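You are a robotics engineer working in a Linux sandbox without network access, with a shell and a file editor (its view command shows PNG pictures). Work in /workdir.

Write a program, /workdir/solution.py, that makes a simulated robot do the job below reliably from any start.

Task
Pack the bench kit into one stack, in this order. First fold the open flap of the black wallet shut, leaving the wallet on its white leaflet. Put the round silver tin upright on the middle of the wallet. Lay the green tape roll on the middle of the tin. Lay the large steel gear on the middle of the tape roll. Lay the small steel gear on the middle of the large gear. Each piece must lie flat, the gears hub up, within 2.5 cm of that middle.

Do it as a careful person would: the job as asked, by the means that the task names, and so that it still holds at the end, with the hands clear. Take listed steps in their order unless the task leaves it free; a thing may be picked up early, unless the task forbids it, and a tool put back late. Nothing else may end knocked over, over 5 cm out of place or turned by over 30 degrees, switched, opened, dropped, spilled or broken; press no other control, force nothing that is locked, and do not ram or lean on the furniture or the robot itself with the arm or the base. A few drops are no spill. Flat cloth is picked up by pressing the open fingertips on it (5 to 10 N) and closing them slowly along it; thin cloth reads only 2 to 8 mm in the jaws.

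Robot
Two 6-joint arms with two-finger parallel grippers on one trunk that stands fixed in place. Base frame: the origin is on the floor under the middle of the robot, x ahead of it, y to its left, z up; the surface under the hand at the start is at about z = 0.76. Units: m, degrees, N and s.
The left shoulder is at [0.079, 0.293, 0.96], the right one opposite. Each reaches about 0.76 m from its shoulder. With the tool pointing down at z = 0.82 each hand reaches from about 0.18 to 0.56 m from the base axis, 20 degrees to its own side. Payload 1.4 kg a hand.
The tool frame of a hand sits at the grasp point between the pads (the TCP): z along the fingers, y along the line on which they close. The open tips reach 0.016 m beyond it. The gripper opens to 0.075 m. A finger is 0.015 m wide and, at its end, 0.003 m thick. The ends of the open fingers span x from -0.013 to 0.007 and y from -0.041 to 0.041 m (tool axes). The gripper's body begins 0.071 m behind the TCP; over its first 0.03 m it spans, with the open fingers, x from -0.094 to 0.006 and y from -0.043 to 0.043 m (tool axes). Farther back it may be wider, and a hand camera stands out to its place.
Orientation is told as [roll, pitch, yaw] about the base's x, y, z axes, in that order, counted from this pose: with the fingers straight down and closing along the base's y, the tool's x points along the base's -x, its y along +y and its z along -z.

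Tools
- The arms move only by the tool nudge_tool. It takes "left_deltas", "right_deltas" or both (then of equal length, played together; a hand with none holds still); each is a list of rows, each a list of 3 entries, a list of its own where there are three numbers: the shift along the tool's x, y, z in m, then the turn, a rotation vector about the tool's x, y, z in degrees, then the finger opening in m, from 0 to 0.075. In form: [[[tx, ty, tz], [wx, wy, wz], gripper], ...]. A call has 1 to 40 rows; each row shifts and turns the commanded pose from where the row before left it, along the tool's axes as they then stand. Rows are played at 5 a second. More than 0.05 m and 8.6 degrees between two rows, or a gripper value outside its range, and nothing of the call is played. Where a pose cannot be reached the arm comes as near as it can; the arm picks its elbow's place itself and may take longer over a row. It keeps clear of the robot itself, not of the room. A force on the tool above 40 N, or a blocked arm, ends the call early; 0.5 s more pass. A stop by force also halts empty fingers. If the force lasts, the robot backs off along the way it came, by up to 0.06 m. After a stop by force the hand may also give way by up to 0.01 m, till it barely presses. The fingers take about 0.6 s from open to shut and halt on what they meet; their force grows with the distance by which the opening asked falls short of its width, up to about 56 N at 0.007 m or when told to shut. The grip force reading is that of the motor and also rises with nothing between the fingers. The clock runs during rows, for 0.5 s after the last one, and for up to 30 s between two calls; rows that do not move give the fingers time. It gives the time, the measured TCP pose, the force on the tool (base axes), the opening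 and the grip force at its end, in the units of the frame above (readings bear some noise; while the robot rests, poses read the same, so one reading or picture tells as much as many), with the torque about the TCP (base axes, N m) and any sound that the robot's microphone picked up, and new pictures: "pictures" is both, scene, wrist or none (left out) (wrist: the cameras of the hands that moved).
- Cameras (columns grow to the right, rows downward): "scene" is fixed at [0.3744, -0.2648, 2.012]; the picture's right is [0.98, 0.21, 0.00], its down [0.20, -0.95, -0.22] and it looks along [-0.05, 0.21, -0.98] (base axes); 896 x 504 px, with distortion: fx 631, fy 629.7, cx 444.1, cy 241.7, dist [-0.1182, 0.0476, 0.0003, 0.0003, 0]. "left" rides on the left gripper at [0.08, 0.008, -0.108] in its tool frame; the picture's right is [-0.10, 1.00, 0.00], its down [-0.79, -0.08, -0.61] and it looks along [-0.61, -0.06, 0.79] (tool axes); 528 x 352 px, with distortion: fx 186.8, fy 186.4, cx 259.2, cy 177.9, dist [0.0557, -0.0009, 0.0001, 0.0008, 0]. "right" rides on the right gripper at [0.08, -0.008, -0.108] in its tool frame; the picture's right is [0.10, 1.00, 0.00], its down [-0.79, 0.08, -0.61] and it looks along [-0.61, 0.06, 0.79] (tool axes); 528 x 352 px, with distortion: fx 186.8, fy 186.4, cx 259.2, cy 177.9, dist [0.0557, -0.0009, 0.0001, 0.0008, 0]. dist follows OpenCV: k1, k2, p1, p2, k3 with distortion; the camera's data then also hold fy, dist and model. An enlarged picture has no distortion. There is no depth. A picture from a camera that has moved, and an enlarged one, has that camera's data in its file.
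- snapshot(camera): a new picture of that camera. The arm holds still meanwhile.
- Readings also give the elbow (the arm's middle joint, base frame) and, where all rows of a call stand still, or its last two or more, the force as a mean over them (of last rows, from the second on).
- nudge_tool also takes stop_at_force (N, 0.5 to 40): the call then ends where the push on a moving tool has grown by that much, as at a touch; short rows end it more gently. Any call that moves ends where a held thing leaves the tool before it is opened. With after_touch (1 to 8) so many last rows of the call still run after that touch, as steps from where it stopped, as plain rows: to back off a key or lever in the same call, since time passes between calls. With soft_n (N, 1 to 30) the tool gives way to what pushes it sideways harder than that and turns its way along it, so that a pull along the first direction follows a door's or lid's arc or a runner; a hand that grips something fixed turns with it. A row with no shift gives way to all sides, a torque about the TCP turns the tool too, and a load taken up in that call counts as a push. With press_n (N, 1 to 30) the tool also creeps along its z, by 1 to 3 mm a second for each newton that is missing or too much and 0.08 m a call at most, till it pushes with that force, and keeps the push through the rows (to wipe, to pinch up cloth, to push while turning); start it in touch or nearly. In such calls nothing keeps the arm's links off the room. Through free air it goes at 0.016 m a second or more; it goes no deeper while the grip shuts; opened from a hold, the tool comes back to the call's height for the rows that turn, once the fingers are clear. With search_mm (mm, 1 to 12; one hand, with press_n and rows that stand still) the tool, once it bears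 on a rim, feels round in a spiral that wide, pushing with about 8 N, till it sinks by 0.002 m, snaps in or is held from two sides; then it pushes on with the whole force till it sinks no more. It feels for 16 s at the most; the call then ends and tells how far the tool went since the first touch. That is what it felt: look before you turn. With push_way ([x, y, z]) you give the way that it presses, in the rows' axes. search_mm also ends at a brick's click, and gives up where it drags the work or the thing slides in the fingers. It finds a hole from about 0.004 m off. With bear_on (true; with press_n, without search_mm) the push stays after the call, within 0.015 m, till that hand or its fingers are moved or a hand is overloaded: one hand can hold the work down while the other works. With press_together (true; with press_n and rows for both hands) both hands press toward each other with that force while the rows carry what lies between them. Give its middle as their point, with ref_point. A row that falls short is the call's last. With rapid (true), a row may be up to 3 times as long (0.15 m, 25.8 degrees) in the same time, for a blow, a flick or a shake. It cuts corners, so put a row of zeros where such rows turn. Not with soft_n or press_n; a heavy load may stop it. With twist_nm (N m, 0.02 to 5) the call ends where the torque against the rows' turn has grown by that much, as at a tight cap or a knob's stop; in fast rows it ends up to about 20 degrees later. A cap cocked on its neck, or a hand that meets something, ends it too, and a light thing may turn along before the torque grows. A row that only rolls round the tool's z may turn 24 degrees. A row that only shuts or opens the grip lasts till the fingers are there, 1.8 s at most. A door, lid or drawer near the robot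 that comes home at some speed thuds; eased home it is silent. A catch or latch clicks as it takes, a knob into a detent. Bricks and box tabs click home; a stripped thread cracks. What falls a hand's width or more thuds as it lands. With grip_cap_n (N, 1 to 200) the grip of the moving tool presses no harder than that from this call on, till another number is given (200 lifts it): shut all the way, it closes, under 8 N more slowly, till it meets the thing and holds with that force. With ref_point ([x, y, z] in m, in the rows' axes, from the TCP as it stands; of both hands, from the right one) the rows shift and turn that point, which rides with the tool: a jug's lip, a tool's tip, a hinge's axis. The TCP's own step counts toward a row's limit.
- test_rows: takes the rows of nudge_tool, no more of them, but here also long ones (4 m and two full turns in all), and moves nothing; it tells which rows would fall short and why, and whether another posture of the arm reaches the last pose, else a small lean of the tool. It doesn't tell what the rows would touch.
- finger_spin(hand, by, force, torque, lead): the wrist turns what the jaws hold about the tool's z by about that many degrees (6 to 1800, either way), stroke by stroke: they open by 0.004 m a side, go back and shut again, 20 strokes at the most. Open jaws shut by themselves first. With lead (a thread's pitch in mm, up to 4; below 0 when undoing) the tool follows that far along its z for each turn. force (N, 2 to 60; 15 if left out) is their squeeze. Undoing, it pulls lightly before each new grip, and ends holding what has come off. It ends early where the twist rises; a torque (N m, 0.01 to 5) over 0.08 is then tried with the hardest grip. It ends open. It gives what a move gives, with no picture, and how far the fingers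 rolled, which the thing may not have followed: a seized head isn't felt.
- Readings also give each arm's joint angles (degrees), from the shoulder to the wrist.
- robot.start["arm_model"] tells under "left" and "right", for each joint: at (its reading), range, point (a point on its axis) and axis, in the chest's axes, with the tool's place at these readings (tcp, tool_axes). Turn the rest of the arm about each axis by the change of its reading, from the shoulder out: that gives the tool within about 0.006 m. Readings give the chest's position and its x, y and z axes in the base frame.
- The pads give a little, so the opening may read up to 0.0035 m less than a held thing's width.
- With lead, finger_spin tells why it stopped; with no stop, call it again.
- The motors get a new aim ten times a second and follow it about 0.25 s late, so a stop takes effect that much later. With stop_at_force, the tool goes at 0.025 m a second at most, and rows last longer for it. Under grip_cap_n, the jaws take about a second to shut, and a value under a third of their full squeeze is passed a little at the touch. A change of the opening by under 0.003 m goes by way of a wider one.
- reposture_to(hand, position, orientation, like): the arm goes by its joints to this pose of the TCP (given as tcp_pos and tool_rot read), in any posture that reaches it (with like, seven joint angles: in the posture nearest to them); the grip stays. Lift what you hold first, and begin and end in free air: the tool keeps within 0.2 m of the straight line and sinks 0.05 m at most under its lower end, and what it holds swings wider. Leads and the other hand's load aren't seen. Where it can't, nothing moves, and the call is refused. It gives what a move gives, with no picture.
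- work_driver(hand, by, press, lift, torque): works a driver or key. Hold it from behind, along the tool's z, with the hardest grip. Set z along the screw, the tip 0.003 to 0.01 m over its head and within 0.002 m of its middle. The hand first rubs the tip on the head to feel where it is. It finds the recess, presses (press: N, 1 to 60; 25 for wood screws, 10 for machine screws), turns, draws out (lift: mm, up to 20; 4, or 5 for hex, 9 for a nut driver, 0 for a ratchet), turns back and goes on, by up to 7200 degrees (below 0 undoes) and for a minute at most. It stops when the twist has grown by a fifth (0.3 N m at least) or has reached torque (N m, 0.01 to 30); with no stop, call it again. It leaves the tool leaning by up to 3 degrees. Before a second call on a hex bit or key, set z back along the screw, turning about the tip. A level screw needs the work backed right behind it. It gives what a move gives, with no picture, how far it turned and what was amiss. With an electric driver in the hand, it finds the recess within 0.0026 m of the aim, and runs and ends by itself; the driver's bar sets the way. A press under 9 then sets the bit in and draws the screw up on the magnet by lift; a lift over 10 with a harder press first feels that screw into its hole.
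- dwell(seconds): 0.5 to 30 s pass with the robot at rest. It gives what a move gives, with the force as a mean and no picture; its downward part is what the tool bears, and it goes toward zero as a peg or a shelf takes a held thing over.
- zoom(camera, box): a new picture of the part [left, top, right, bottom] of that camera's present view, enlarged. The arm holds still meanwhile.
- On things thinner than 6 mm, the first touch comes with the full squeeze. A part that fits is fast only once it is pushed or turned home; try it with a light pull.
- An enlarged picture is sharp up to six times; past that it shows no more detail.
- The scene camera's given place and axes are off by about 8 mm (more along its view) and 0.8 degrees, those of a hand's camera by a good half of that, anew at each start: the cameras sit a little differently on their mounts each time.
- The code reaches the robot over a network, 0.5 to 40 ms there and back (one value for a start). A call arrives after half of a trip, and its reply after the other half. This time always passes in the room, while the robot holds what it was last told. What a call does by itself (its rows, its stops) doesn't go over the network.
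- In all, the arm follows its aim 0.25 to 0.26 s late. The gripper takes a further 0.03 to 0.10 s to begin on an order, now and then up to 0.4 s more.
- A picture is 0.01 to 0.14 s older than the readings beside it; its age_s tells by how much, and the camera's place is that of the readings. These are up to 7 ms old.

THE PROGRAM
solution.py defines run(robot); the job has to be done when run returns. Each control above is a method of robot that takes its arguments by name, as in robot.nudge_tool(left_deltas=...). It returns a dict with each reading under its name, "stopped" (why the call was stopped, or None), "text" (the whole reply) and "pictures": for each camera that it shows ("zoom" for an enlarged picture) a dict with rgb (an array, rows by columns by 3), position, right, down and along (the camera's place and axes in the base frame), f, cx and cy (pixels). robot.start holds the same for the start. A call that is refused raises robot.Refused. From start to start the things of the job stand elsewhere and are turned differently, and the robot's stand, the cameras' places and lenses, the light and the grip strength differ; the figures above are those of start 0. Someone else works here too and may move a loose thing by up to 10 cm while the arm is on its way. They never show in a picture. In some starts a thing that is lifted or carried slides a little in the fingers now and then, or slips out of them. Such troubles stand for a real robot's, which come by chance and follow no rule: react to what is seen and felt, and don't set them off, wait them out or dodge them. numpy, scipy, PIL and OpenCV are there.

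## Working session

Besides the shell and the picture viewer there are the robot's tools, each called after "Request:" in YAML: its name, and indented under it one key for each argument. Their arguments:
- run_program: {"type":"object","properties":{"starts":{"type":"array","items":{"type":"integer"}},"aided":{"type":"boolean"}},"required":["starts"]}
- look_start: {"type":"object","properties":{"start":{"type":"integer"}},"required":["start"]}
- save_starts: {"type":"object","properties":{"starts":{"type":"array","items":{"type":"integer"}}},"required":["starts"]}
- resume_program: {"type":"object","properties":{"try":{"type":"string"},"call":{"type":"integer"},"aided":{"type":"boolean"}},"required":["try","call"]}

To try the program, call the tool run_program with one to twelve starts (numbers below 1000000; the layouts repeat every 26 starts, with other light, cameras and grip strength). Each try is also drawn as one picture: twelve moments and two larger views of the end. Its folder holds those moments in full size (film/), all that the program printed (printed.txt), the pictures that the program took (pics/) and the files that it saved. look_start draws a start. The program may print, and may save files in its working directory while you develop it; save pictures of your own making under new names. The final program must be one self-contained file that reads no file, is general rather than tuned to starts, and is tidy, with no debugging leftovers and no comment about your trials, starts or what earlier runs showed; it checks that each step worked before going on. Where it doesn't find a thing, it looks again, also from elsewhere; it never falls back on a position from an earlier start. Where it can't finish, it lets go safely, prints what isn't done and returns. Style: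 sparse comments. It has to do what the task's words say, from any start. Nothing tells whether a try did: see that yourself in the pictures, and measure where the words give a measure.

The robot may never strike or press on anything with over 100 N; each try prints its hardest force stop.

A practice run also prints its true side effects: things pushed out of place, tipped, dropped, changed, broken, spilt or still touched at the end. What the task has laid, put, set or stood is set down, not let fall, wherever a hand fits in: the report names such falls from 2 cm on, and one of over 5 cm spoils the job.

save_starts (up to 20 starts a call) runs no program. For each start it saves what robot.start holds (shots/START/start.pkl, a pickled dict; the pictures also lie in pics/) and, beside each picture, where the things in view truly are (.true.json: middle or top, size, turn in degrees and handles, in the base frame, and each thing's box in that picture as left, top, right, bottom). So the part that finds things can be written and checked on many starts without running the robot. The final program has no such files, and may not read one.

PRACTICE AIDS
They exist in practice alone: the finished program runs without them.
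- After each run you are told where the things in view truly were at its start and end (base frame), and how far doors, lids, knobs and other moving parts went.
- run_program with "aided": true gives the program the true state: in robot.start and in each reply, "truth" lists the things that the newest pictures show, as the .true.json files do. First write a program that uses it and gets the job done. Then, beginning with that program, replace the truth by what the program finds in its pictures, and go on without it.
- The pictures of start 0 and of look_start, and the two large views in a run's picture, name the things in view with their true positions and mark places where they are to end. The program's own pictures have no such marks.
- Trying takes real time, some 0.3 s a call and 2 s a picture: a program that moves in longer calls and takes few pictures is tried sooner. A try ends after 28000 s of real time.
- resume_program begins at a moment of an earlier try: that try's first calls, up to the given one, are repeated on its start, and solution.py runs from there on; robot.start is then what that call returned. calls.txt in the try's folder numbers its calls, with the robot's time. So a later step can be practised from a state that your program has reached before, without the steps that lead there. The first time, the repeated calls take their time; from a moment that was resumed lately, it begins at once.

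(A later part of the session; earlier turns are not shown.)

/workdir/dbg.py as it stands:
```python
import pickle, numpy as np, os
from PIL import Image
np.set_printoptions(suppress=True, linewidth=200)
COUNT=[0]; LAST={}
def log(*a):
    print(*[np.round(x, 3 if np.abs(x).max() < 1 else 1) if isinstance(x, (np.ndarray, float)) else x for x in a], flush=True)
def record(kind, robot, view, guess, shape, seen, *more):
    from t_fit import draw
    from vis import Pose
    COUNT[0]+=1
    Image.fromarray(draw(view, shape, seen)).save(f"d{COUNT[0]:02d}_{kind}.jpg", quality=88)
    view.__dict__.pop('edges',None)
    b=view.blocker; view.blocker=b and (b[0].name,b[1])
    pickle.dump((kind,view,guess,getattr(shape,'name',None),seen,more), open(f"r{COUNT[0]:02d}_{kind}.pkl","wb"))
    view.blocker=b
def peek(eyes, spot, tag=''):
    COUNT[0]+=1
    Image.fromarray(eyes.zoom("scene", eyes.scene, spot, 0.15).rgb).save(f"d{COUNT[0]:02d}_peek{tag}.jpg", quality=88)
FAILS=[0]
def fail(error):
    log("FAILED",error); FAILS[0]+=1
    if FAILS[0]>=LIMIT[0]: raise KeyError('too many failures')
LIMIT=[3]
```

```bash
cd /workdir && cat vis.py
```

```text
from contextlib import suppress
from copy import copy
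from functools import cached_property
from itertools import chain, product

import cv2
import numpy as np
from scipy.spatial.transform import Rotation

UP = np.array([0.0, 0.0, 1.0])
TABLE = 0.76


def turn(vector):
    return cv2.Rodrigues(np.asarray(vector, float))[0]


def turn_of(matrix):
    return Rotation.from_matrix(matrix).as_rotvec()


def unit(v):
    return v / np.linalg.norm(v, axis=-1, keepdims=True)


def righting(a, b):
    """The least turn that takes one direction to another."""
    axis = np.cross(a, b)
    return axis * np.arctan2(np.linalg.norm(axis), a @ b) / max(np.linalg.norm(axis), 1e-9)


def blur(image, sigma):
    return cv2.GaussianBlur(image, (0, 0), sigma)


def sample(image, uv):
    uv = np.asarray(uv, np.float32)
    if not uv.size:
        return np.zeros(uv.shape[:-1] + image.shape[2:], image.dtype)
    flat = uv if uv.ndim == 3 else uv[None]
    values = cv2.remap(image, flat[..., 0], flat[..., 1], cv2.INTER_LINEAR)
    return values if uv.ndim == 3 else values[0]


def edge_field(rgb, sigma=0.9):
    """Edge direction at each pixel as a doubled-angle vector, weighted by local contrast."""
    image = blur(np.log(rgb.astype(np.float32) + 24), sigma)
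    gx, gy = cv2.Sobel(image, -1, 1, 0, scale=0.125), cv2.Sobel(image, -1, 0, 1, scale=0.125)
    xx, yy, xy = (blur((a * b).sum(2), sigma) for a, b in ((gx, gx), (gy, gy), (gx, gy)))
    energy = xx + yy
    noise = np.percentile(energy[energy > 0][::7], 25) if energy.any() else 1.0
    level = blur(energy, 3 * sigma) + 0.5 * energy + 8 * noise
    return np.dstack([xx - yy, 2 * xy]) / level[..., None]


def doubled(normal):
    return np.stack([normal[..., 0] ** 2 - normal[..., 1] ** 2, 2 * normal[..., 0] * normal[..., 1]], -1)


class View:
    def __init__(self, picture):
        self.rgb = picture["rgb"]
        self.pos = np.array(picture["position"], float)
        axes = np.array([picture[k] for k in ("right", "down", "along")], float).T
        self.axes = Rotation.from_matrix(axes).as_matrix()
        self.f = np.array([picture["f"], picture.get("fy", picture["f"])], float)
        self.centre = np.array([picture["cx"], picture["cy"]], float)
        self.dist = np.array(picture.get("dist", np.zeros(5)), float)
        self.size = np.array(self.rgb.shape[1::-1])
        self.tint = np.median(self.rgb[::8, ::8].reshape(-1, 3), 0) + 8.0
        self.mask = self.blocker = None

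    @cached_property
    def edges(self):
        return edge_field(self.rgb)

    def depth(self, points):
        return (points - self.pos) @ self.axes[:, 2]

    def pixel(self, point):
        """Size of a pixel at that point, in metres."""
        return self.depth(point) / self.f[0]

    def project(self, points):
        local = (points - self.pos) @ self.axes
        z = np.maximum(local[..., 2], 1e-4)
        x, y = np.clip(local[..., 0] / z, -3, 3), np.clip(local[..., 1] / z, -3, 3)
        k1, k2, p1, p2, k3 = self.dist
        r = x * x + y * y
        gain = 1 + r * (k1 + r * (k2 + r * k3))
        u = x * gain + 2 * p1 * x * y + p2 * (r + 2 * x * x)
        v = y * gain + p1 * (r + 2 * y * y) + 2 * p2 * x * y
        return np.stack([u, v], -1) * self.f + self.centre

    def inside(self, uv, margin=2):
        return np.all((uv > margin) & (uv < self.size - 1 - margin), -1)


class Plan:
    """A picture redrawn on the plane through a centre that faces up, or some other way."""

    def __init__(self, view, centre, half, step, normal=UP):
        self.view, self.step, self.normal, self.level = view, step, normal, centre @ normal
        first = np.array([1.0, 0, 0]) if normal is UP else unit(np.cross(view.axes[:, 1], normal))
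        self.basis = np.array([first, np.cross(normal, first)])
        self.origin = self.basis @ centre - half
        grid = np.dstack(np.meshgrid(*(self.origin[:, None] + step * np.arange(int(2 * half / step)))))
        uv = view.project(grid @ self.basis + self.level * normal)
        shrink = step / view.pixel(centre)
        source = blur(view.rgb, 0.4 * shrink) if shrink > 1.5 else view.rgb
        self.rgb, self.valid = sample(source, uv), view.inside(uv, 1)
        self.rgb[~self.valid] = 0

    def edges(self, sigma=0.8):
        inner = cv2.erode(self.valid.astype(np.uint8), np.ones((7, 7), np.uint8))
        return edge_field(self.rgb, sigma) * inner[..., None]

    def scale(self, points):
        """How much larger things at those points are drawn than they are."""
        return (self.level - self.view.pos @ self.normal) / ((points - self.view.pos) @ self.normal)

    def project(self, points):
        met = self.view.pos + (points - self.view.pos) * self.scale(points)[..., None]
        return (met @ self.basis.T - self.origin) / self.step


def polyline(corners, spacing=0.001):
    """Points along the segments between the corners, with their directions."""
    points, ways = [], []
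    for a, b in zip(corners[:-1], corners[1:]):
        a, b = np.array(a, float), np.array(b, float)
        count = max(1, round(np.linalg.norm(b - a) / spacing))
        points.append(a + (b - a) * ((np.arange(count) + 0.5) / count)[:, None])
        ways.append(np.tile(unit(b - a), (count, 1)))
    return np.hstack([np.vstack(points), np.vstack(ways)])


def circle(radius, z, spacing=0.001):
    a = np.linspace(0, 2 * np.pi, int(2 * np.pi * radius / spacing), endpoint=False)
    return np.c_[radius * np.cos(a), radius * np.sin(a), 0 * a + z, -np.sin(a), np.cos(a), 0 * a]


def behind(points, eye, radius, low, high):
    """Which points an upright cylinder about the origin hides from the eye."""
    ray = eye - points
    a = (ray[:, :2] ** 2).sum(1) + 1e-12
    b = (ray[:, :2] * points[:, :2]).sum(1) / a
    square = b * b - ((points[:, :2] ** 2).sum(1) - radius ** 2) / a
    root = np.sqrt(np.maximum(square, 0))
    rise = np.where(np.abs(ray[:, 2]) < 1e-9, 1e-9, ray[:, 2])
    t0, t1 = (low - points[:, 2]) / rise, (high - points[:, 2]) / rise
    enter = np.maximum.reduce([-b - root, np.minimum(t0, t1), 0 * a])
    leave = np.minimum.reduce([-b + root, np.maximum(t0, t1), 0 * a + 1])
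    return (square > 0) & (leave > enter)


class Piece:
    """A round thing: cylinders (radius, low, high), further circles (radius, z) and maybe teeth."""

    def __init__(self, name, solids, rings, teeth=0):
        self.name, self.solids, self.teeth = name, solids, teeth
        self.radius, self.height = max(s[0] for s in solids), solids[-1][2]
        self.face = max(s[2] for s in solids if s[0] == self.radius)
        lines = [circle(r, z) for r, z in rings]
        self.walls = solids
        if teeth:
            tip, root = self.radius, self.radius - 0.0027
            self.solids, self.walls = [(root, 0, self.face)] + solids[1:], solids[1:]
            angle = 2 * np.pi / teeth * (np.arange(teeth)[:, None] + [-0.29, -0.13, 0.13, 0.29]).ravel()
            radius = np.tile([root, tip, tip, root], teeth)
            corners = np.c_[radius * np.cos(angle), radius * np.sin(angle), 0 * angle]
            ring = np.vstack([corners, corners[:1]])
            lines.append(polyline(ring + self.face * UP, 0.0014))
            self.skirt = np.vstack([polyline([c, c + self.face * UP], 0.003) for c in corners[radius == tip]]
                                   + [polyline(corners[i + 1:i + 3]) for i in range(0, len(corners), 4)])
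        self.lines = np.vstack(lines)

    def hides(self, points, eye, slack=-0.0003):
        hidden = [behind(points, eye, r + slack, low - slack, high + slack) for r, low, high in self.solids]
        return np.any(hidden, 0)

    def outline(self, eye):
        """The edges that show from the eye, as rows of point and direction in the piece's frame."""
        lines = [self.lines]
        away, bearing = np.hypot(*eye[:2]), np.arctan2(eye[1], eye[0])
        for radius, low, high in self.walls:
            if away > max(1.5 * radius, 0.3 * abs(eye[2])):
                for a in bearing + np.arccos(radius / away) * np.array([-1, 1]):
                    foot = radius * np.array([np.cos(a), np.sin(a), 0])
                    lines.append(polyline([foot + low * UP, foot + high * UP]))
        if self.teeth:
            facing = (unit(self.skirt[:, :2]) * unit(eye - self.skirt[:, :3])[:, :2]).sum(1)
            lines.append(self.skirt[facing > 0.25])
        lines = np.vstack(lines)
        return lines[~self.hides(lines[:, :3], eye)]


def gear(name, radius, teeth):
    return Piece(name, [(radius, 0, 0.008), (0.009, 0.008, 0.016)],
                 [(0.009, 0.016), (0.004, 0.016), (0.009, 0.008)], teeth)


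TIN = Piece("silver tin", [(0.0345, 0, 0.02), (0.036, 0.02, 0.0277)],
            [(0.0343, 0), (0.0345, 0.0025), (0.036, 0.02), (0.0358, 0.0277)])
TAPE = Piece("green tape roll", [(0.031, 0, 0.019)],
             [(0.031, 0), (0.031, 0.019), (0.0203, 0.019), (0.0173, 0.019)])
LARGE = gear("large gear", 0.026, 32)
SMALL = gear("small gear", 0.02, 24)
PIECES = (TIN, TAPE, LARGE, SMALL)


class Pose:
    def __init__(self, pos, axes=np.eye(3), score=0.0):
        self.pos, self.axes, self.score = np.array(pos, float), np.array(axes, float), score

    def apply(self, points):
        return points @ self.axes.T + self.pos

    def local(self, points):
        return (points - self.pos) @ self.axes

    def __matmul__(self, other):
        return Pose(self.apply(other.pos), self.axes @ other.axes, other.score)

    def inverse(self):
        return Pose(-self.pos @ self.axes, self.axes.T)


def drawn(shape, pose, view, canvas):
    """A shape's edges as points in space, places on the canvas and normals there."""
    lines = shape.outline(pose.local(view.pos))
    points = pose.apply(lines[:, :3])
    uv = canvas.project(points)
    along = canvas.project(points + 1e-4 * lines[:, 3:] @ pose.axes.T) - uv
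    length = np.linalg.norm(along, axis=1)
    keep = length > 0.2 * length.sum() / max(len(length), 1)
    if view.mask is not None:
        keep &= sample(view.mask, view.project(points)) == 0
    if view.blocker is not None:
        piece, place = view.blocker
        keep &= ~piece.hides(place.local(points), place.local(view.pos), 0.001)
    normal = along[keep, ::-1] * [-1, 1] / length[keep, None]
    return points[keep], uv[keep], normal


def edge_score(shape, pose, view):
    _, uv, normal = drawn(shape, pose, view, view)
    keep = view.inside(uv)
    if keep.sum() < 30:
        return 0.0
    steps = np.linspace(-1, 1, 3)[None, :, None] * max(0.7, 0.00025 / view.pixel(pose.pos))
    field = sample(view.edges, uv[keep, None] + steps * normal[keep, None])
    match = (field * doubled(normal[keep])[:, None]).sum(2).max(1)
    return float(np.clip(match, 0, 0.7).mean() / 0.7 * min(1, keep.mean() / 0.7))


def refine(shape, pose, view, prior, spread, reaches=(2.0, 1.5, 1.0, 0.7, 0.5, 0.4, 0.4)):
    """Pull a pose onto the picture's edges; prior and spread (m and rad) hold what they leave free.

    A seventh spread lets the shape's hinge bend as well.
    """
    pose, stiffness = Pose(pose.pos, pose.axes), np.diag(1 / np.square(spread))
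    for reach in reaches:
        points, uv, normal = drawn(shape, pose, view, view)
        keep = view.inside(uv)
        if keep.sum() < 30:
            return Pose(pose.pos, pose.axes)
        points, uv, normal = points[keep], uv[keep], normal[keep]
        pixel = view.pixel(pose.pos)
        span = max(1.2, reach * 0.001 / pixel)
        steps = np.linspace(-2 * span, 2 * span, 25)
        field = sample(view.edges, uv[:, None] + steps[None, :, None] * normal[:, None])
        match = np.maximum((field * doubled(normal)[:, None]).sum(2), 0)
        peak = (match[:, 1:-1] >= match[:, :-2]) & (match[:, 1:-1] > match[:, 2:])
        merit = peak * match[:, 1:-1] * np.exp(-0.5 * (steps[1:-1] / span) ** 2)
        index, rows = merit.argmax(1) + 1, np.arange(len(uv))
        a, b, c = (match[rows, index + k] for k in (-1, 0, 1))
        gap = steps[index] + (steps[1] - steps[0]) * np.clip((a - c) / (2 * (a - 2 * b + c) - 1e-9), -1, 1)
        weight = np.minimum(b, 0.7) ** 2 * (merit.max(1) > 0.05)
        pull = np.stack([((view.project(points + 1e-5 * e) - uv) * normal).sum(1) / 1e-5 for e in np.eye(3)], 1)
        slope = np.hstack([pull, np.cross(points - pose.pos, pull)])
        off = np.r_[pose.pos - prior.pos, turn_of(pose.axes @ prior.axes.T)]
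        if len(spread) > 6:
            slope, off = np.c_[slope, slope[:, 3:] @ pose.axes[:, 1] * shape.swings(pose.local(points))], np.r_[off, 0]
        step = np.zeros(len(spread))
        for _ in range(3):
            w = weight / (1 + ((gap - slope @ step) / (0.5 * span)) ** 2) / (1.5 * span) ** 2
            step = np.linalg.solve(slope.T * w @ slope + stiffness, slope.T @ (w * gap) - stiffness @ off)
        pose = Pose(pose.pos + step[:3], turn(step[3:6]) @ pose.axes)
        if len(spread) > 6:
            shape.bend(np.degrees(step[6]))
    pose.score = edge_score(shape, pose, view)
    return pose


def match_map(shape, pose, plan, field):
    """How well the shape's edges fit at every shift in a plan, and the shift of its first cell."""
    _, uv, normal = drawn(shape, pose, plan.view, plan)
    if len(uv) < 30 or np.ptp(uv, axis=0).max() > 2 * len(field):
        return np.zeros(field.shape[:2], np.float32), np.zeros(2)
    low = np.floor(uv.min(0))
    cell = np.round(uv - low).astype(int)
    stencil = np.zeros((*(cell.max(0)[::-1] + 1), 2), np.float32)
    np.add.at(stencil, (cell[:, 1], cell[:, 0]), doubled(normal) / len(uv))
    half = np.array(stencil.shape[1::-1]) // 2
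    fit = sum(cv2.filter2D(field[..., k], -1, stencil[..., k], borderType=cv2.BORDER_CONSTANT) for k in (0, 1))
    return fit, -(low + half) * plan.step


def peaks(fit, count, gap):
    top = (fit == cv2.dilate(fit, np.ones((2 * gap + 1,) * 2, np.uint8))) & (fit > 0)
    rows, columns = np.nonzero(top)
    order = np.argsort(-fit[rows, columns])[:count]
    return [(fit[rows[i], columns[i]], np.array([columns[i], rows[i]])) for i in order]


def locate(piece, view, guess, within, lean=0.0, rise=0.0, keep=6):
    """Best pose of a piece within some distance of a guess whose lean and height are that unsure."""
    centre = guess.apply(piece.face * UP)
    sight = unit(centre - view.pos)
    level = within > 1.5 * rise and sight[2] < -0.35
    plan = Plan(view, centre, within + piece.radius + 0.012, 0.0007, UP if level else -sight)
    field = blur(plan.edges(), 0.8)
    across = unit(np.cross(UP, sight))
    rings = 0 if lean < 0.025 else int(np.ceil(lean / 0.12))
    leans = [np.array([a, b]) * lean / (rings + 0.4) for a, b in product(range(-rings, rings + 1), repeat=2)
             if a * a + b * b <= rings * rings + 1 and (b == 0 or lean > 0.1)]
    span = rise if level else within
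    found = []
    for depth in np.linspace(-span, span, 1 + 2 * round(span / 0.006)) if span > 0.003 else (0,):
        middle = centre + sight * depth / (sight @ plan.normal)
        for (a, b), phase in product(leans, np.arange(4) / 4 / piece.teeth if piece.teeth else (0,)):
            axes = turn(a * across + b * np.cross(across, UP)) @ guess.axes @ turn(2 * np.pi * phase * UP)
            pose = Pose(middle - axes[:, 2] * piece.face, axes)
            fit, first = match_map(piece, pose, plan, field)
            for value, cell in peaks(fit, 2, 4):
                shift = (first + cell * plan.step) @ plan.basis / plan.scale(middle)
                if np.linalg.norm(shift) < within * 1.2:
                    found.append((value, Pose(pose.pos + shift, axes)))
    found.sort(key=lambda item: -item[0])
    spread = [0.05, 0.05, max(rise, 0.0003), max(lean, 0.002), max(lean, 0.002), 1.0]
    short, long = (1.0, 0.8, 0.7, 0.6, 0.5, 0.4, 0.4), (3.0, 2.0, 1.5, 1.2, 1.0, 0.7, 0.5, 0.4, 0.4)
    schedules = [short] if piece.teeth else [short, long]
    fits = [refine(piece, pose, view, guess, spread, reaches) for _, pose in found[:keep] for reaches in schedules]
    return max(fits, key=lambda pose: pose.score, default=Pose(guess.pos, guess.axes))


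FINGER = np.array([[-28, 0, -16], [-4.2, 0, 16], [6.5, 0.3, 15.3], [7, 2.5, 15.3], [7, 6.4, -9], [7, 14.7, -30]]) / 1000


class Fingers:
    """Both fingers' outline as a hand camera sees it, in the tool frame."""

    def __init__(self, width):
        edge = FINGER + [0, width / 2, 0]
        self.lines = np.vstack([polyline(edge * [1, side, 1], 0.0007) for side in (-1, 1)])

    def outline(self, eye):
        return self.lines


def locate_fingers(view, hand, width):
    shape = Fingers(width)
    field = blur(view.edges, max(1.0, 0.0006 / view.pixel(hand.pos)))
    grid = np.arange(-0.011, 0.0111, 0.001)
    shifts = np.array([[a, b, 0] for a in grid for b in grid]) @ view.axes.T
    found = []
    for depth in np.arange(-0.009, 0.0091, 0.003):
        pose = Pose(hand.pos + depth * view.axes[:, 2], hand.axes)
        points, _, normal = drawn(shape, pose, view, view)
        fit = (sample(field, view.project(points + shifts[:, None])) * doubled(normal)).sum(2).mean(1)
        found.append((fit.max(), Pose(pose.pos + shifts[fit.argmax()], pose.axes)))
    found.sort(key=lambda item: -item[0])
    spread = [0.004] * 3 + [0.005] * 3
    fits = [refine(shape, pose, view, hand, spread, (1.0, 0.7, 0.5, 0.4, 0.4)) for _, pose in found[:3]]
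    return max(fits, key=lambda pose: pose.score)
```

```bash
cd /workdir && cat eyes.py srch.py
```

```text
from fold import *
from srch import *
from dbg import *  #D

ANY_ANGLE, WIDE_OPEN = range(0, 176, 8), range(96, 176, 8)
SCENE_SPREAD = [0.02, 0.02, 0.001, 0.001, 0.001, 0.2, 0.2]
HAND_SPREAD = [0.04, 0.04, 0.03, 0.08, 0.08, 0.1, 0.2]
SURE = {TIN: 0.76, TAPE: 0.7, LARGE: 0.36, SMALL: 0.36}
GOOD = {TIN: 0.74, TAPE: 0.78, LARGE: 0.58, SMALL: 0.6}
SEAT = MIDDLE - [0.006, 0, 0]
OFF_CENTRE = {TIN: 0.02, TAPE: 0.018, LARGE: 0.015, SMALL: 0.0075}


class Sight:
    """A thing as one hand saw it, and the turn that corrects that hand's reading of its own attitude."""

    def __init__(self, arm, seen, axes):
        self.skew, self.score = axes @ seen.axes.T, seen.score
        self.pose = Pose(arm.pose.pos + self.skew @ (seen.pos - arm.pose.pos), axes)

    def expected(self, arm):
        """How the thing should look from where the hand is now."""
        return Pose(arm.pose.pos + self.skew.T @ (self.pose.pos - arm.pose.pos), self.skew.T @ self.pose.axes)

    def command(self, pose):
        return Pose(pose.pos, self.skew.T @ pose.axes)

    def at(self, local):
        return self.command(self.pose @ local)


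def level_sight(arm, seen):
    """A sight of something that lies level, unless it leans by more than the hand can be wrong."""
    lean = righting(seen.axes[:, 2], UP)
    return Sight(arm, seen, turn(lean * (np.linalg.norm(lean) < 0.15)) @ seen.axes)


def grounded(point, view):
    """The point slid along the line of sight onto the bench, unless it clearly lies higher."""
    if point[2] > TABLE + 0.013:
        return point
    return view.pos + (point - view.pos) * (TABLE - view.pos[2]) / (point[2] - view.pos[2])


class Eyes:
    """Finds the things of the job with the scene camera and the hands' cameras."""

    def __init__(self, robot, arms):
        self.robot, self.arms = robot, arms
        self.scene = self.close_up = self.wallet = None
        self.places = {}

    def picture(self, camera):
        return View(self.robot.snapshot(camera=camera)["pictures"][camera])

    def zoom(self, camera, view, points, margin):
        """An enlarged picture of the points, with a margin (m) around them."""
        points = np.atleast_2d(points)
        uv, pad = view.project(points), margin / np.maximum(view.pixel(points), 1e-5)[:, None]
        low, high = np.maximum((uv - pad).min(0), 0), np.minimum((uv + pad).max(0), view.size)
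        reach = np.clip(((high - low) / view.size).max(), 0.15, 0.99) * view.size / 2
        centre = np.clip((low + high) / 2, reach, view.size - reach - 1)
        box = [int(v) for v in (*(centre - reach), *(centre + reach))]
        near = View(self.robot.zoom(camera=camera, box=box)["pictures"]["zoom"])
        near.tint = view.tint if camera == "scene" else near.tint
        return near

    def hand_view(self, arm, points, margin):
        """An enlarged picture from a hand, with its camera's true place and with the fingers masked."""
        lens = arm.pose @ arm.camera
        arm.lens.pos, arm.lens.axes = lens.pos, lens.axes
        view = self.zoom(arm.side, arm.lens, points, margin)
        camera = arm.pose @ arm.mount @ arm.pose.inverse() @ Pose(view.pos, view.axes)
        view.pos, view.axes = camera.pos, camera.axes
        view.mask = np.zeros(view.size[::-1], np.uint8)
        for side in (-1, 1):
            uv = view.project(arm.pose.apply(finger_points(side, arm.width, 0.008)))
            cv2.fillConvexPoly(view.mask, cv2.convexHull(uv.astype(np.int32)), 1)
        return view

    def calibrate(self, arm):
        """Find where the fingers truly are in the hand's camera."""
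        arm.lens = self.picture(arm.side)
        arm.camera = arm.pose.inverse() @ Pose(arm.lens.pos, arm.lens.axes)
        fingers = locate_fingers(self.hand_view_plain(arm), arm.pose, arm.width)
        log("fingers", arm.side, fingers.score, arm.pose.local(fingers.pos) * 1e3)  #D
        if fingers.score > 0.6:
            arm.mount = fingers.inverse() @ arm.pose

    def hand_view_plain(self, arm):
        return self.zoom(arm.side, arm.lens, arm.pose.pos, 0.056)

    def park(self):
        for arm in sorted(self.arms, key=lambda arm: -arm.pose.pos[2]):
            arm.park()

    def survey(self):
        self.park()
        self.scene = self.picture("scene")
        return self.scene

    def lookouts(self):
        """Views of the bench from the hands, for what the scene camera does not show."""
        for arm, heading in product(self.arms, (-40, -5, 30)):
            heading *= 1 if arm.side == "left" else -1
            way = np.array([np.cos(np.radians(heading)), np.sin(np.radians(heading)), 0])
            spot = np.r_[arm.chain.points[0][:2], TABLE] + 0.44 * way
            axes = tool_axes(heading, 12)
            arm.travel(Pose(spot - 0.22 * axes[:, 2], axes))
            yield spot, self.hand_view(arm, spot, 0.13)
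            if heading in (30, -30):
                arm.park()

    def best_wallet(self, view, guesses, angles):
        last = self.wallet
        if last:
            guesses = [guess for guess in guesses
                       if guess.axes[:, 0] @ last.axes[:, 0] > 0.6 and np.linalg.norm(guess.pos - last.pos) < 0.18]
        fits = [fit_wallet(view, guess, angles, 0.016, SCENE_SPREAD, 3) for guess in guesses]
        fits = [pose for pose in fits if pose.score > 0.55 and on_paper(pose, view) > 0.45]
        return max(fits, key=lambda pose: pose.merit + 2 * on_paper(pose, view), default=None)

    def find_wallet(self, angles):
        """The pose of the wallet's hinge on the bench, with the flap's angle."""
        scene = self.survey()
        best = self.wallet and self.best_wallet(scene, [self.wallet], angles)
        if best is None:
            best = (self.best_wallet(scene, wallet_guesses(scene, 3), angles)
                    or self.best_wallet(scene, wallet_guesses(scene, 8), angles))
        elif best.score < 0.85:
            best = self.best_wallet(scene, [best] + wallet_guesses(scene, 8), angles) or best
        if best is None:
            found = (self.best_wallet(view, wallet_guesses(view, 3), angles) for _, view in self.lookouts())
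            best = next(filter(None, found), None)
            scene = self.survey()
        if best is None:
            raise Failed("the wallet was not found")
        ends = best.apply(np.array([[-0.06, 0, 0], [0.06 if max(angles) > 90 else -0.05, 0, 0.03]]))
        self.close_up = self.zoom("scene", scene, ends, 0.085)
        closer = fit_wallet(self.close_up, Pose([*best.pos[:2], TABLE + PIVOT], best.axes), angles, 0.01, SCENE_SPREAD)
        record("scene", self.robot, self.close_up, best, Wallet(closer.angle), closer)  #D
        best = closer if closer.score > 0.6 else best
        level = turn(righting(best.axes[:, 2], UP)) @ best.axes
        self.wallet = Pose([*best.pos[:2], TABLE + PIVOT], level, best.score)
        self.wallet.angle = best.angle
        log("scene wallet", best.score, best.pos, "yaw", np.degrees(np.arctan2(level[1, 0], level[0, 0])), "angle", best.angle)  #D
        return self.wallet

    def see_wallet(self, arm, guess, angles, within, view=None):
        if view is None:
            slabs = [slab for angle in (angles[0], angles[-1], np.mean(angles)) for slab in Wallet(angle).slabs]
            view = self.hand_view(arm, guess.apply(np.vstack([slab.apply(Wallet.rim[::9, :3]) for slab in slabs])), 0.035)
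        seen = fit_wallet(view, guess, angles, within, HAND_SPREAD, 40)
        record("hand", self.robot, view, guess, Wallet(seen.angle), seen, angles, within)  #D
        sight = Sight(arm, seen, self.wallet.axes)
        sight.angle = seen.angle
        log("wallet", arm.side, seen.score, "off", (seen.pos - guess.pos) * 1e3, "angle", seen.angle, "skew", np.degrees(turn_of(sight.skew)))  #D
        return sight

    def inspect_wallet(self, arm, angles):
        """Take a hand's camera to the wallet and look at all of it."""
        middle = self.wallet.apply(MIDDLE * (self.wallet.angle < 100))
        choices = [tool_axes(arm.heading(middle), tilt) for tilt in range(15, 60, 5)]
        poses = [Pose(middle - 0.17 * axes[:, 2] + 0.01 * UP, axes) for axes in choices]
        arm.travel(max(poses, key=lambda pose: min(arm.chain.margin(pose), 6)))
        sight = self.see_wallet(arm, self.wallet, angles, 0.05)
        if sight.score < 0.6:
            raise Failed("the wallet is not where it was seen")
        return sight

    def find(self, piece):
        """Where a piece stands; the hands have to be out of the way."""
        centres = [np.array([0.48, y, TABLE]) for y in (-0.09, 0.18, -0.36, 0.45)]
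        doubtful = []
        for centre in [self.places[piece]] + centres if piece in self.places else centres:
            tile = self.zoom("scene", self.scene, centre, 0.185)
            centre = tile.pos + tile.axes[:, 2] * (TABLE - tile.pos[2]) / tile.axes[2, 2]
            for other in PIECES:
                if other is piece or other not in self.places:
                    for pose in sightings(other, tile, centre, 0.36):
                        if pose.score > SURE[other]:
                            self.places[other] = grounded(pose.pos, tile)
                            log("found", other.name, pose.pos, pose.score)  #D
                            if other is piece:
                                return self.places[piece]
                            break
                        doubtful += [pose] * (other is piece)
        doubtful.sort(key=lambda pose: -pose.score)
        closer = ((pose.pos, self.zoom("scene", self.scene, pose.pos, 0.07), 0.04) for pose in doubtful[:4])
        for centre, view, half in chain(closer, ((spot, view, 0.2) for spot, view in self.lookouts())):
            poses = [pose for rise in (0, 0.02) for pose in sightings(piece, view, centre + rise * UP, half + piece.radius)]
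            best = max(poses, key=lambda pose: pose.score, default=Pose(centre))
            log("closer", piece.name, best.pos, best.score)  #D
            if best.score > SURE[piece]:
                self.places[piece] = grounded(best.pos, view)
                return self.places[piece]
        raise Failed(f"the {piece.name} was not found")

    def see(self, arm, piece, guess, within, view=None):
        """A piece's pose as the hand's camera shows it, or None; it looks harder if the first fit is poor."""
        if view is None:
            view = self.hand_view(arm, guess.pos + piece.face / 2 * UP, piece.radius + within + 0.004)
        rough = within > 0.01
        seen = locate(piece, view, guess, within, *((0.08, 0.014, 12) if rough else (0.024, 0.008, 5)))
        if seen.score < GOOD[piece]:
            log("   poor", seen.score)  #D
            wider = locate(piece, view, guess, max(within, 0.016), 0.3, 0.024 if rough else 0.012, 12)
            seen = wider if wider.score > seen.score + 0.04 else seen
        record("piece", self.robot, view, guess, piece, seen, within)  #D
        log("see", piece.name, seen.score, "off", (seen.pos - guess.pos) * 1e3, "lean", np.degrees(righting(UP, seen.axes[:, 2]))[:2])  #D
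        return seen if seen.score > GOOD[piece] - (0.03 if rough else 0.1) else None

    def count_stacked(self, most):
        """How many pieces lie properly on the wallet, the seat for the next, and that one's place if it is near."""
        middle = self.find_wallet([0]).apply(MIDDLE)
        view, stray = self.close_up, None
        for count in range(most, 0, -1):
            piece = PIECES[count - 1]
            floor = middle + sum(lower.height for lower in PIECES[:count - 1]) * UP
            top = locate(piece, view, Pose(floor), 0.035, 0.02, 0.002)
            record("stack", self.robot, view, Pose(floor), piece, top)  #D
            log("stacked?", piece.name, top.score, (top.pos - middle) * 1e3)  #D
            if top.score < GOOD[piece] - 0.12:
                stray = view.blocker = None
                continue
            view.blocker = piece, top
            under = middle
            if count > 1:
                below = PIECES[count - 2]
                under = locate(below, view, Pose(floor - below.height * UP), 0.03, 0.02, 0.002)
                log("      on", below.name, under.score, (top.pos - under.pos) * 1e3)  #D
                under = under.pos
            if np.hypot(*(top.pos - under)[:2]) < OFF_CENTRE[piece]:
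                return count, top.pos + piece.height * UP, stray
            stray = top.pos
        return 0, self.wallet.apply(SEAT), stray
from vis import *
from scipy.ndimage import gaussian_filter1d


class Rim:
    """The circles that a piece shows from straight above."""

    def __init__(self, piece):
        radii = [piece.radius - 0.002, 0.004] if piece.teeth else [piece.radius]
        self.lines = np.vstack([circle(radius, piece.face) for radius in radii])

    def outline(self, eye):
        return self.lines


def toothiness(piece, pose, view):
    """How purely the brightness round the rim swings at the pitch of the gear's teeth, from 0 to 1."""
    a = np.linspace(0, 2 * np.pi, 8 * piece.teeth, endpoint=False)
    rim = np.c_[np.cos(a), np.sin(a), 0 * a] * (piece.radius - 0.0016) + piece.face * UP
    shifts = np.array([[x, y, 0] for x in range(-2, 3) for y in range(-2, 3)]) * 0.0007
    light = np.log(sample(view.rgb, view.project(pose.apply(rim + shifts[:, None]))).mean(2) + 16)
    light -= gaussian_filter1d(light, 8, mode="wrap")
    swing = np.abs(gaussian_filter1d(light * np.exp(1j * piece.teeth * a), 12, mode="wrap"))
    return float((swing ** 2 * 2 / (gaussian_filter1d(light ** 2, 12, mode="wrap") + 0.001)).mean(1).max())


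def is_green(pose, view):
    uv = view.project(pose.apply(circle(0.026, TAPE.face)[:, :3]))
    red, green, blue = (np.median(sample(view.rgb, uv), 0) + 8.0) / view.tint
    return green > 1.15 * max(red, blue)


def sightings(piece, view, centre, half, count=3):
    """The likeliest poses of an upright piece in a square about the centre, the best first."""
    plan = Plan(view, centre + piece.face * UP, half, 0.0013 if piece.teeth else 0.001)
    fit, first = match_map(Rim(piece), Pose(centre), plan, blur(plan.edges(1.2), 0.7))
    poses = [Pose(centre + [*(first + cell * plan.step), 0]) for _, cell in peaks(fit, 60, 4)]
    if piece.teeth:
        for pose in poses:
            pose.score = toothiness(piece, pose, view)
    else:
        poses = [pose for pose in poses if is_green(pose, view) == (piece is TAPE)]
        poses = [locate(piece, view, pose, 0.005, 0.01, 0.006, keep=2) for pose in poses[:count]]
    return sorted(poses, key=lambda pose: -pose.score)[:count]
```

```bash
cd /workdir && cat wal.py fold.py dbg.py dev_solution.py
```

```text
from vis import *

LENGTH, HALF_WIDTH, THICK = 0.108, 0.044, 0.0095
PIVOT = 0.011
MIDDLE = np.array([-0.053, 0, THICK])


def flap_frame(angle):
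    """The flap's frame in the hinge's: x from the hinge to the free edge, z out of the outer face."""
    return Pose([0, 0, 0], turn([0, np.radians(angle), 0]) @ np.diag([-1, -1, 1]))


def slab_rim(corner=0.01):
    a = np.linspace(0, np.pi / 2, 5)
    arc = np.c_[LENGTH - corner + corner * np.sin(a), HALF_WIDTH - corner + corner * np.cos(a), 0 * a]
    half = np.vstack([[0.014, HALF_WIDTH, 0], arc])
    return polyline(np.vstack([half, half[::-1] * [1, -1, 1]]), 0.0015)


def through_slab(points, eye, slack):
    ray = np.where(np.abs(eye - points) < 1e-9, 1e-9, eye - points)
    low, high = np.array([0, -HALF_WIDTH, 0]), np.array([LENGTH, HALF_WIDTH, THICK])
    t0, t1 = (low - slack - points) / ray, (high + slack - points) / ray
    return np.minimum(np.maximum(t0, t1).min(1), 1) > np.maximum(np.minimum(t0, t1).max(1), 0)


class Wallet:
    """The wallet's silhouette in the frame of its hinge, where x points away from the base."""
    rim = slab_rim()
    face = np.array([[r, y, THICK / 2] for r in np.linspace(0.028, 0.098, 10) for y in np.linspace(-0.035, 0.035, 10)])

    def __init__(self, angle):
        self.angle = angle
        self.bend(0)

    def bend(self, by):
        self.angle = float(np.clip(self.angle + by, 0, 175))
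        self.slabs = [Pose([0, 0, -THICK], flap_frame(0).axes), flap_frame(self.angle)]

    @staticmethod
    def swings(points):
        return (points[:, 2] > 0) | (points[:, 0] > 0.005)

    def outline(self, eye):
        parts = []
        for slab, other, slack in ((*self.slabs, 0.0005), (*self.slabs[::-1], -0.0005)):
            local = slab.local(eye)
            facing = (np.cross(UP, self.rim[:, 3:]) * (local - self.rim[:, :3])).sum(1) > 0
            upper = facing != (local[2] > THICK / 2)
            points = slab.apply(self.rim[:, :3] + np.where(upper, THICK - 0.001, 0.001)[:, None] * UP)
            ways = self.rim[:, 3:] @ slab.axes.T * np.sign(local[2] - THICK / 2)
            apart = ~through_slab(other.local(points + 10 * (points - eye)), other.local(eye), slack)
            shown = np.cumsum(np.linalg.norm(np.cross(ways, unit(points - eye)), axis=1))
            parts.append(np.hstack([points, ways])[apart & (np.diff(np.floor(shown), prepend=0) > 0)])
        return np.vstack(parts)


def brightness(view, uv):
    return np.log(sample(view.rgb, uv).mean(-1) + 8)


def rate_wallet(shape, pose, view, bare):
    """Score a fit by its edges and, if it is bare, its dark inside; the merit also counts the outline's length."""
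    _, uv, normal = drawn(shape, pose, view, view)
    keep = view.inside(uv, 6)
    faces = view.project(pose.apply(np.vstack([slab.apply(shape.face) for slab in shape.slabs])))
    faces = faces[view.inside(faces) & bare]
    pose.angle, pose.merit = shape.angle, 0.0
    if keep.sum() < 30:
        pose.score = 0.0
        return pose
    step = normal[keep] * max(2.0, 0.002 / view.pixel(pose.pos))
    inner, outer = (brightness(view, uv[keep] + k * step) for k in (1, -1))
    pale = (brightness(view, faces) > np.percentile(outer, 75) - 0.3).mean() if len(faces) else 0.0
    pose.score = (pose.score + np.clip((outer - inner) / 0.4, -1, 1).mean()) / 2 - pale
    pose.merit = max(pose.score - 0.45, 0.01 * pose.score) * keep.sum() / 160
    return pose


def unshadowed(view, guess):
    """The view with the brown shadows on the bench lightened, so that they do not pass for grey leather."""
    colour = blur(np.log(view.rgb + np.float32(6)), 1.4)
    warmth = colour[..., 0] - colour[..., 2]
    uv = view.project(guess.apply(Wallet(0).slabs[0].apply(Wallet.face)))
    uv = uv[view.inside(uv)]
    if len(uv) < 20:
        return view
    light = sample(colour.mean(2), uv)
    own = np.median(sample(warmth, uv)[light <= np.median(light)])
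    view = copy(view)
    lift = np.clip((warmth - own - 0.055) / 0.12, 0, 1)[..., None]
    view.rgb = (view.rgb + lift * np.maximum(3 * np.exp(light.min()) + 20 - view.rgb, 0)).clip(0, 255).astype(np.uint8)
    view.edges = edge_field(view.rgb)
    return view


def fit_wallet(view, guess, angles, within, spread, keep=4):
    """The hinge pose near a guess, with the flap's angle, that explains the most outline.

    A single angle is taken as known, and things may then lie on the wallet.
    """
    bare = len(angles) > 1
    view, spread = (unshadowed(view, guess), spread) if bare else (view, spread[:6])
    sight, level = unit(guess.pos - view.pos), spread[2] < 0.003
    plan = Plan(view, guess.pos, within + (0.14 if level else 0.18), 0.0015, UP if level else -sight)
    field = blur(plan.edges(), 1.0)
    cells = np.dstack(np.meshgrid(*[np.arange(len(field)) * plan.step] * 2))
    found = []
    for angle, roll, depth in product(angles, (0, -0.07, 0.07), (0,) if level else (0, -0.014, 0.014)):
        shape, pose = Wallet(angle), Pose(guess.pos + depth * plan.normal, turn(roll * plan.normal) @ guess.axes)
        fit, first = match_map(shape, pose, plan, field)
        fit[np.linalg.norm(first + cells, axis=2) > within] = 0
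        length = view.inside(drawn(shape, pose, view, view)[1]).sum()
        for value, cell in peaks(fit, 1 if level and len(angles) > 3 else 3, 3):
            pos = pose.pos + (first + cell * plan.step) @ plan.basis / plan.scale(pose.pos)
            pan = righting(sight, unit(pos - view.pos)) * (0 if level else 0.7)
            found.append((value * length ** 0.7, angle, Pose(pos, turn(pan) @ pose.axes)))
    found.sort(key=lambda item: -item[0])
    starts = found[:keep]
    for group in range(6):
        starts += [item for item in found[keep:] if item[1] // 30 == group][:1 + keep // 10]
    fits = [rate_wallet(Wallet(0), Pose(guess.pos, guess.axes), view, bare)] * (not starts)
    for _, angle, pose in starts:
        shape = Wallet(angle)
        pose = refine(shape, pose, view, guess, spread, (5, 4, 3, 2.5, 2, 1.5, 1.2, 1, 0.8))
        fits.append(rate_wallet(shape, pose, view, bare))
    return max(fits, key=lambda pose: pose.merit)


def paperiness(rgb, view):
    """From 0 to 1: how much a colour is bluer than the wooden bench without being much darker."""
    colour = np.log((rgb + 8.0) / view.tint).astype(np.float32)
    return np.clip(np.minimum((colour[..., 2] - colour[..., 0]) / 0.14, (colour[..., 0] + 0.45) / 0.2), 0, 1)


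def wallet_guesses(view, count=6):
    """Hinge poses of the wallet-sized dark patches with a paper-white surround, all ways round."""
    plan = Plan(view, np.array([0.5, 0.0, TABLE + PIVOT]), 0.66, 0.003)
    paper = paperiness(plan.rgb, view)
    light = np.log(np.where(plan.valid, plan.rgb.mean(2) + 8, view.tint.mean())).astype(np.float32)
    x, y = np.meshgrid(*[np.arange(-28, 29) * plan.step] * 2)
    fits, yaws = [], np.radians(np.arange(0, 180, 7.5))
    for yaw in yaws:
        along, across = x * np.cos(yaw) + y * np.sin(yaw), y * np.cos(yaw) - x * np.sin(yaw)
        inner = (np.abs(along) < 0.053) & (np.abs(across) < 0.042)
        rim = (np.abs(along) < 0.063) & (np.abs(across) < 0.053) & ~inner
        inner, rim = (mask / np.float32(mask.sum()) for mask in (inner, rim))
        fits.append(np.clip(cv2.filter2D(light, -1, rim - inner), 0, 0.8) * (0.2 + cv2.filter2D(paper, -1, rim)))
    best, guesses = np.argmax(fits, 0), []
    for _, cell in peaks(np.max(fits, 0), count, 8):
        for yaw in yaws[best[cell[1], cell[0]]] + np.arange(4) * np.pi / 2:
            axes = turn(yaw * UP)
            guesses.append(Pose(np.r_[plan.origin + cell * plan.step, TABLE + PIVOT] + 0.053 * axes[:, 0], axes))
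    return guesses


def on_paper(pose, view):
    """How much the ground beside the base looks like the leaflet, which stands well out on one side."""
    strips = np.array([[[x, y, -0.009] for x in np.arange(-0.1, -0.015, 0.003)] for y in (0.051, 0.062, 0.072, 0.082)])
    sides = [paperiness(sample(view.rgb, view.project(pose.apply(strips * [1, side, 1]))), view) for side in (-1, 1)]
    return float(np.mean([side[0] for side in sides]) + max(side[1:].mean() for side in sides)) / 2
from arm import *
from wal import *
from scipy.spatial import cKDTree


def finger_points(side, width, step=0.004):
    points = []
    for z in np.arange(0.016, -0.067, -step):
        thick = np.interp(z, [-0.054, -0.014, 0.016], [0.026, 0.006, 0.0025])
        back = np.interp(z, [-0.052, -0.039, -0.012, 0.016], [-0.095, -0.06, -0.03, -0.004])
        for x in np.linspace(0.0065, back, 2 + int((0.0065 - back) / (2 * step))):
            points += [[x, side * (width / 2 + t), z] for t in (0, thick)]
    return np.array(points)


def box_points(low, high, step=0.025):
    grid = [np.linspace(a, b, 2 + int((b - a) / step)) for a, b in zip(low, high)]
    return np.stack(np.meshgrid(*grid), -1).reshape(-1, 3)


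BODY = np.vstack([box_points([-0.095, -0.043, -0.086], [0.006, 0.043, -0.066]),
                  box_points([-0.074, -0.029, -0.21], [-0.016, 0.029, -0.1], 0.03),
                  box_points([-0.01, 0, -0.125], [0.06, 0, -0.125])[::4],
                  box_points([0.071, -0.022, -0.138], [0.101, 0.022, -0.108], 0.05)])


def hand_points(width):
    return np.vstack([finger_points(-1, width, 0.008), finger_points(1, width, 0.008), BODY])


class Ground:
    """Where the scene picture shows anything but bare bench."""

    def __init__(self, view):
        self.plan = Plan(view, np.array([0.45, 0.0, TABLE + 0.015]), 0.75, 0.003)
        colour = np.log(self.plan.rgb.astype(np.float32) + 8)
        slope = np.hypot(*(cv2.Sobel(colour.mean(2), -1, a, 1 - a, scale=0.125) for a in (0, 1)))
        colour = blur(colour, 1.0)
        near = cv2.circle(np.zeros(slope.shape, np.uint8), (250, 250), 80, 1, -1) & (slope < 0.02) & self.plan.valid
        colour -= np.median(colour[near > 0], 0)
        light = colour.mean(2)
        self.busy = ((slope > 0.07) | (light < -0.7) | (np.ptp(colour, axis=2) > 0.25)).astype(np.uint8)

    def clear(self, centre, radius):
        cell = (centre[:2] - self.plan.origin) / self.plan.step
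        cv2.circle(self.busy, (int(cell[0]), int(cell[1])), int(radius / self.plan.step), 0, -1)
        self.near = np.exp(-(cv2.distanceTransform(1 - self.busy, cv2.DIST_L2, 3) * self.plan.step / 0.015) ** 2)

    def risk(self, points):
        """Grows with the cluttered area that the points are over, the more the lower they are."""
        points = points[np.argsort(points[:, 2])]
        points = points[np.unique(np.floor(points[:, :2] / 0.015) @ [1, 1000], return_index=True)[1]]
        near = sample(self.near, (points[:, :2] - self.plan.origin) / self.plan.step)
        chance = np.interp(points[:, 2] - TABLE, [0.01, 0.025, 0.04, 0.06, 0.075, 0.2], [4, 1.5, 0.6, 0.45, 0.05, 0])
        return float(near @ chance)


def flap_gap(points):
    """Distance of points, given in the flap's frame, from the flap."""
    half = np.array([LENGTH / 2, HALF_WIDTH, THICK / 2])
    return np.linalg.norm(np.maximum(np.abs(points - half * [1, 0, 1]) - half, 0), axis=-1).min()


class Stroke:
    """One way to bring the lower of two open fingers behind the flap; poses are in the hinge's frame."""
    fingers = {side: finger_points(side, OPEN) for side in (-1, 1)}

    def __init__(self, arm, axes, across, radius):
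        self.arm, self.axes, self.across, self.radius = arm, axes, across, radius
        lower = -1 if axes[2, 1] > 0 else 1
        self.tip = np.array([0.001, lower * OPEN / 2, 0.016])
        self.finger = self.fingers[lower]
        self.rest = np.vstack([self.fingers[-lower][::5], BODY])

    def at(self, angle, inward=0.0):
        """The hand's pose when the finger just touches the flap at that angle; its score is the tip's gap."""
        flap, spot = flap_frame(angle), np.array([self.radius - inward, self.across, 0])
        local = (self.finger - self.tip) @ self.axes.T @ flap.axes + spot
        gap = -local[(local[:, 0] < LENGTH) & (np.abs(local[:, 1]) < HALF_WIDTH), 2].min()
        return Pose(flap.apply(spot + (THICK + gap) * UP) - self.axes @ self.tip, self.axes, gap)

    def entry(self, angle):
        """The poses just outside the flap's outline and under the flap."""
        flap, under = flap_frame(angle), self.at(angle + 4)
        way = flap.axes @ unit(self.axes[:, 2] @ flap.axes * [1, 1, 0])
        for back in np.arange(0.02, 0.12, 0.005):
            outside = Pose(under.pos - back * way, self.axes)
            finger = outside.apply(self.finger)
            if min(flap_gap(flap.local(finger + rise * UP)) for rise in np.arange(0, 0.05, 0.01)) > 0.008:
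                break
        return outside, under


def strokes(arms, hinge, angle, ground):
    """Ways to fold the flap, the safest first."""
    found, points = [], hand_points(OPEN)
    angles = np.linspace(angle, 10, 6)
    spins = (-112, -90, -70, -50, 50, 70, 90, 112)
    spots = ((-0.03, 0.092), (-0.022, 0.086), (0, 0.086), (0.022, 0.086), (0.03, 0.092))
    for arm, turned, tilt, spin in product(arms, range(-80, 81, 10), (46, 54, 62, 69), spins):
        axes = hinge.axes.T @ tool_axes(arm.heading(hinge.pos) + turned, tilt, spin)
        for across, radius in spots:
            stroke = Stroke(arm, axes, across, radius)
            first = stroke.at(angle)
            if first.score > 0.022 or arm.chain.margin(hinge @ first) < 2:
                continue
            poses = [stroke.at(a) for a in angles]
            hold = min(HALF_WIDTH - abs(across), LENGTH - radius)
            slant = max(pose.score for pose in poses[:4]) / hold
            gap = min(flap_gap(flap_frame(a).local(pose.apply(stroke.rest))) for a, pose in zip(angles, poses))
            if slant > 1.7 or gap < 0.008:
                continue
            entry = [hinge @ pose for pose in stroke.entry(angle)]
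            room = arm.chain.margin(*entry, *(hinge @ pose for pose in poses))
            cloud = np.vstack([pose.apply(points) for pose in entry])
            low = min(cloud[:, 2].min(), (hinge @ poses[-1]).apply(points)[:, 2].min()) - TABLE
            if room > 2 and low > 0.01:
                stroke.info = dict(side=arm.side, turned=turned, tilt=tilt, spin=spin, across=across, slant=round(slant, 2), gap=round(gap * 1e3), room=round(room), low=round(low * 1e3), risk=round(ground.risk(cloud), 1))  #D
                stroke.cost = (20 * slant ** 2 + ground.risk(cloud) + max(0, 12 - room) + 500 * max(0, 0.02 - gap)
                               + 500 * max(0, 0.03 - low) + 1000 * (0.022 - hold))
                found.append(stroke)
    return sorted(found, key=lambda stroke: stroke.cost)


def holds(arm, hinge, ground):
    """Poses, in the hinge's frame, in which shut fingers press the wallet's base down."""
    found, points = [], hand_points(0)
    for turned, tilt, spin in product(range(-75, 76, 15), (15, 28, 40, 52), (-90, -45, 0, 45, 90)):
        axes = hinge.axes.T @ tool_axes(arm.heading(hinge.pos) + turned, tilt, spin)
        for across in (-0.018, 0, 0.018):
            pose = Pose([-0.084, across, 0] - 0.016 * axes[:, 2], axes)
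            placed = hinge @ pose
            room = arm.chain.margin(placed, Pose(placed.pos + 0.04 * UP, placed.axes))
            if room > 4 and (placed.apply(BODY)[:, 2] > TABLE + 0.03).all():
                pose.cloud = pose.apply(points)
                pose.score = ground.risk(hinge.apply(pose.cloud)) + max(0, 12 - room) + 0.05 * tilt + 100 * abs(across)
                pose.info = (turned, tilt, spin, across, round(room))  #D
                found.append(pose)
    return sorted(found, key=lambda pose: pose.score)


def plan_fold(arms, hinge, angle, ground):
    """A stroke, a hold for the other hand (or None) and the angle down to which that can stay."""
    points, plans = hand_points(OPEN), []
    angles = np.r_[angle, np.arange(120, 59, -15)]
    options = strokes(arms, hinge, angle, ground)
    for arm, other in (arms, arms[::-1]):
        mine = [stroke for stroke in options if stroke.arm is arm][:25]
        plans += [(stroke.cost + 60, stroke, None, angle) for stroke in mine[:1]]
        presses = holds(other, hinge, ground) if mine else []
        for hold in presses:
            hold.free = np.array([flap_gap(flap_frame(a).local(hold.cloud)) for a in angles]) > 0.015
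        for stroke in mine:
            trees = [cKDTree(stroke.at(a).apply(points)) for a in angles]
            for hold in presses:
                least = stroke.cost + hold.score
                if least >= min(plan[0] for plan in plans):
                    break
                until = None
                for a, tree, free in zip(angles, trees, hold.free):
                    if not free or tree.query(hold.cloud, distance_upper_bound=0.03)[0].min() < 0.03:
                        break
                    until = a
                if until is not None and until <= 105:
                    plans.append((least + 0.4 * (until - 60), stroke, hold, until))
    if not plans:
        raise Failed("no hand can get behind the wallet's flap")
    return min(plans, key=lambda plan: plan[0])[1:]


def viewpoint(arm, pose, hinge, angle, hold):
    """A pose near the given one, in much the same posture, from which the hand's camera sees the wallet well."""
    shape, points = Wallet(angle), hand_points(OPEN)[::3]
    rims = [hinge.apply(slab.apply(shape.rim[::6, :3])) for slab in shape.slabs]
    holder = hold and cKDTree(hinge.apply(hold.cloud))
    sideways, pitch = unit(pose.axes[:, 0] * [1, 1, 0]), unit(np.cross(UP, pose.axes[:, 2]))
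    spin = np.sign(arm.chain.solve(pose)[0][5]) * pose.axes[:, 2]
    choices = []
    for dip, roll in product((0, 0.2, 0.4), (0, 0.35, 0.7)):
        axes = turn(dip * pitch) @ turn(roll * spin) @ pose.axes
        lowest = (points @ axes[2]).min() + pose.pos[2]
        for up, back, aside in product((0, 0.03, 0.06), (0.02, 0.06, 0.1, 0.14), (-0.04, 0, 0.04, 0.08)):
            pos = pose.pos + max(TABLE + 0.095 + up - lowest, 0.03) * UP + aside * sideways + back * np.cross(UP, pitch)
            place, shown = Pose(pos, axes), []
            camera = place @ arm.camera
            for rim in rims:
                x, y, z = camera.local(rim).T
                shown.append(((np.abs(x) < 1.1 * z) & (y > -0.74 * z) & (y < 0)).mean())
            sight = unit(rims[1].mean(0) - camera.pos)
            facing = abs(sight @ hinge.axes @ shape.slabs[1].axes[:, 2])
            worth = (2 * sum(shown) + min(facing, 0.4) + min(-sight[2], 0.4) - 2.5 * np.linalg.norm(pos - pose.pos)
                     - 0.8 * dip - 0.3 * roll)
            choices.append((worth, place))
    for _, place in sorted(choices, key=lambda choice: -choice[0]):
        if arm.chain.margin(place) > 3 and not (hold and holder.query(place.apply(points))[0].min() < 0.04):
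            print("viewpoint", round(_, 2), np.round((place.pos - pose.pos) * 1e3), np.round(np.degrees(turn_of(pose.axes.T @ place.axes))))  #D
            return place
    raise Failed("there is no place from which to look at the flap")
import pickle, numpy as np, os
from PIL import Image
np.set_printoptions(suppress=True, linewidth=200)
COUNT=[0]; LAST={}
def log(*a):
    print(*[np.round(x, 3 if np.abs(x).max() < 1 else 1) if isinstance(x, (np.ndarray, float)) else x for x in a], flush=True)
def record(kind, robot, view, guess, shape, seen, *more):
    from t_fit import draw
    from vis import Pose
    COUNT[0]+=1
    Image.fromarray(draw(view, shape, seen)).save(f"d{COUNT[0]:02d}_{kind}.jpg", quality=88)
    view.__dict__.pop('edges',None)
    b=view.blocker; view.blocker=b and (b[0].name,b[1])
    pickle.dump((kind,view,guess,getattr(shape,'name',None),seen,more), open(f"r{COUNT[0]:02d}_{kind}.pkl","wb"))
    view.blocker=b
def peek(eyes, spot, tag=''):
    COUNT[0]+=1
    Image.fromarray(eyes.zoom("scene", eyes.scene, spot, 0.15).rgb).save(f"d{COUNT[0]:02d}_peek{tag}.jpg", quality=88)
FAILS=[0]
def fail(error):
    log("FAILED",error); FAILS[0]+=1
    if FAILS[0]>=LIMIT[0]: raise KeyError('too many failures')
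LIMIT=[3]
import sys; sys.path.insert(0,'/workdir')
import task, traceback
def run(robot):
    sys.stdout=open('log.txt','w')
    try: task.run(robot)
    except Exception: print(traceback.format_exc())
    sys.stdout.close(); sys.stdout=sys.__stdout__
```

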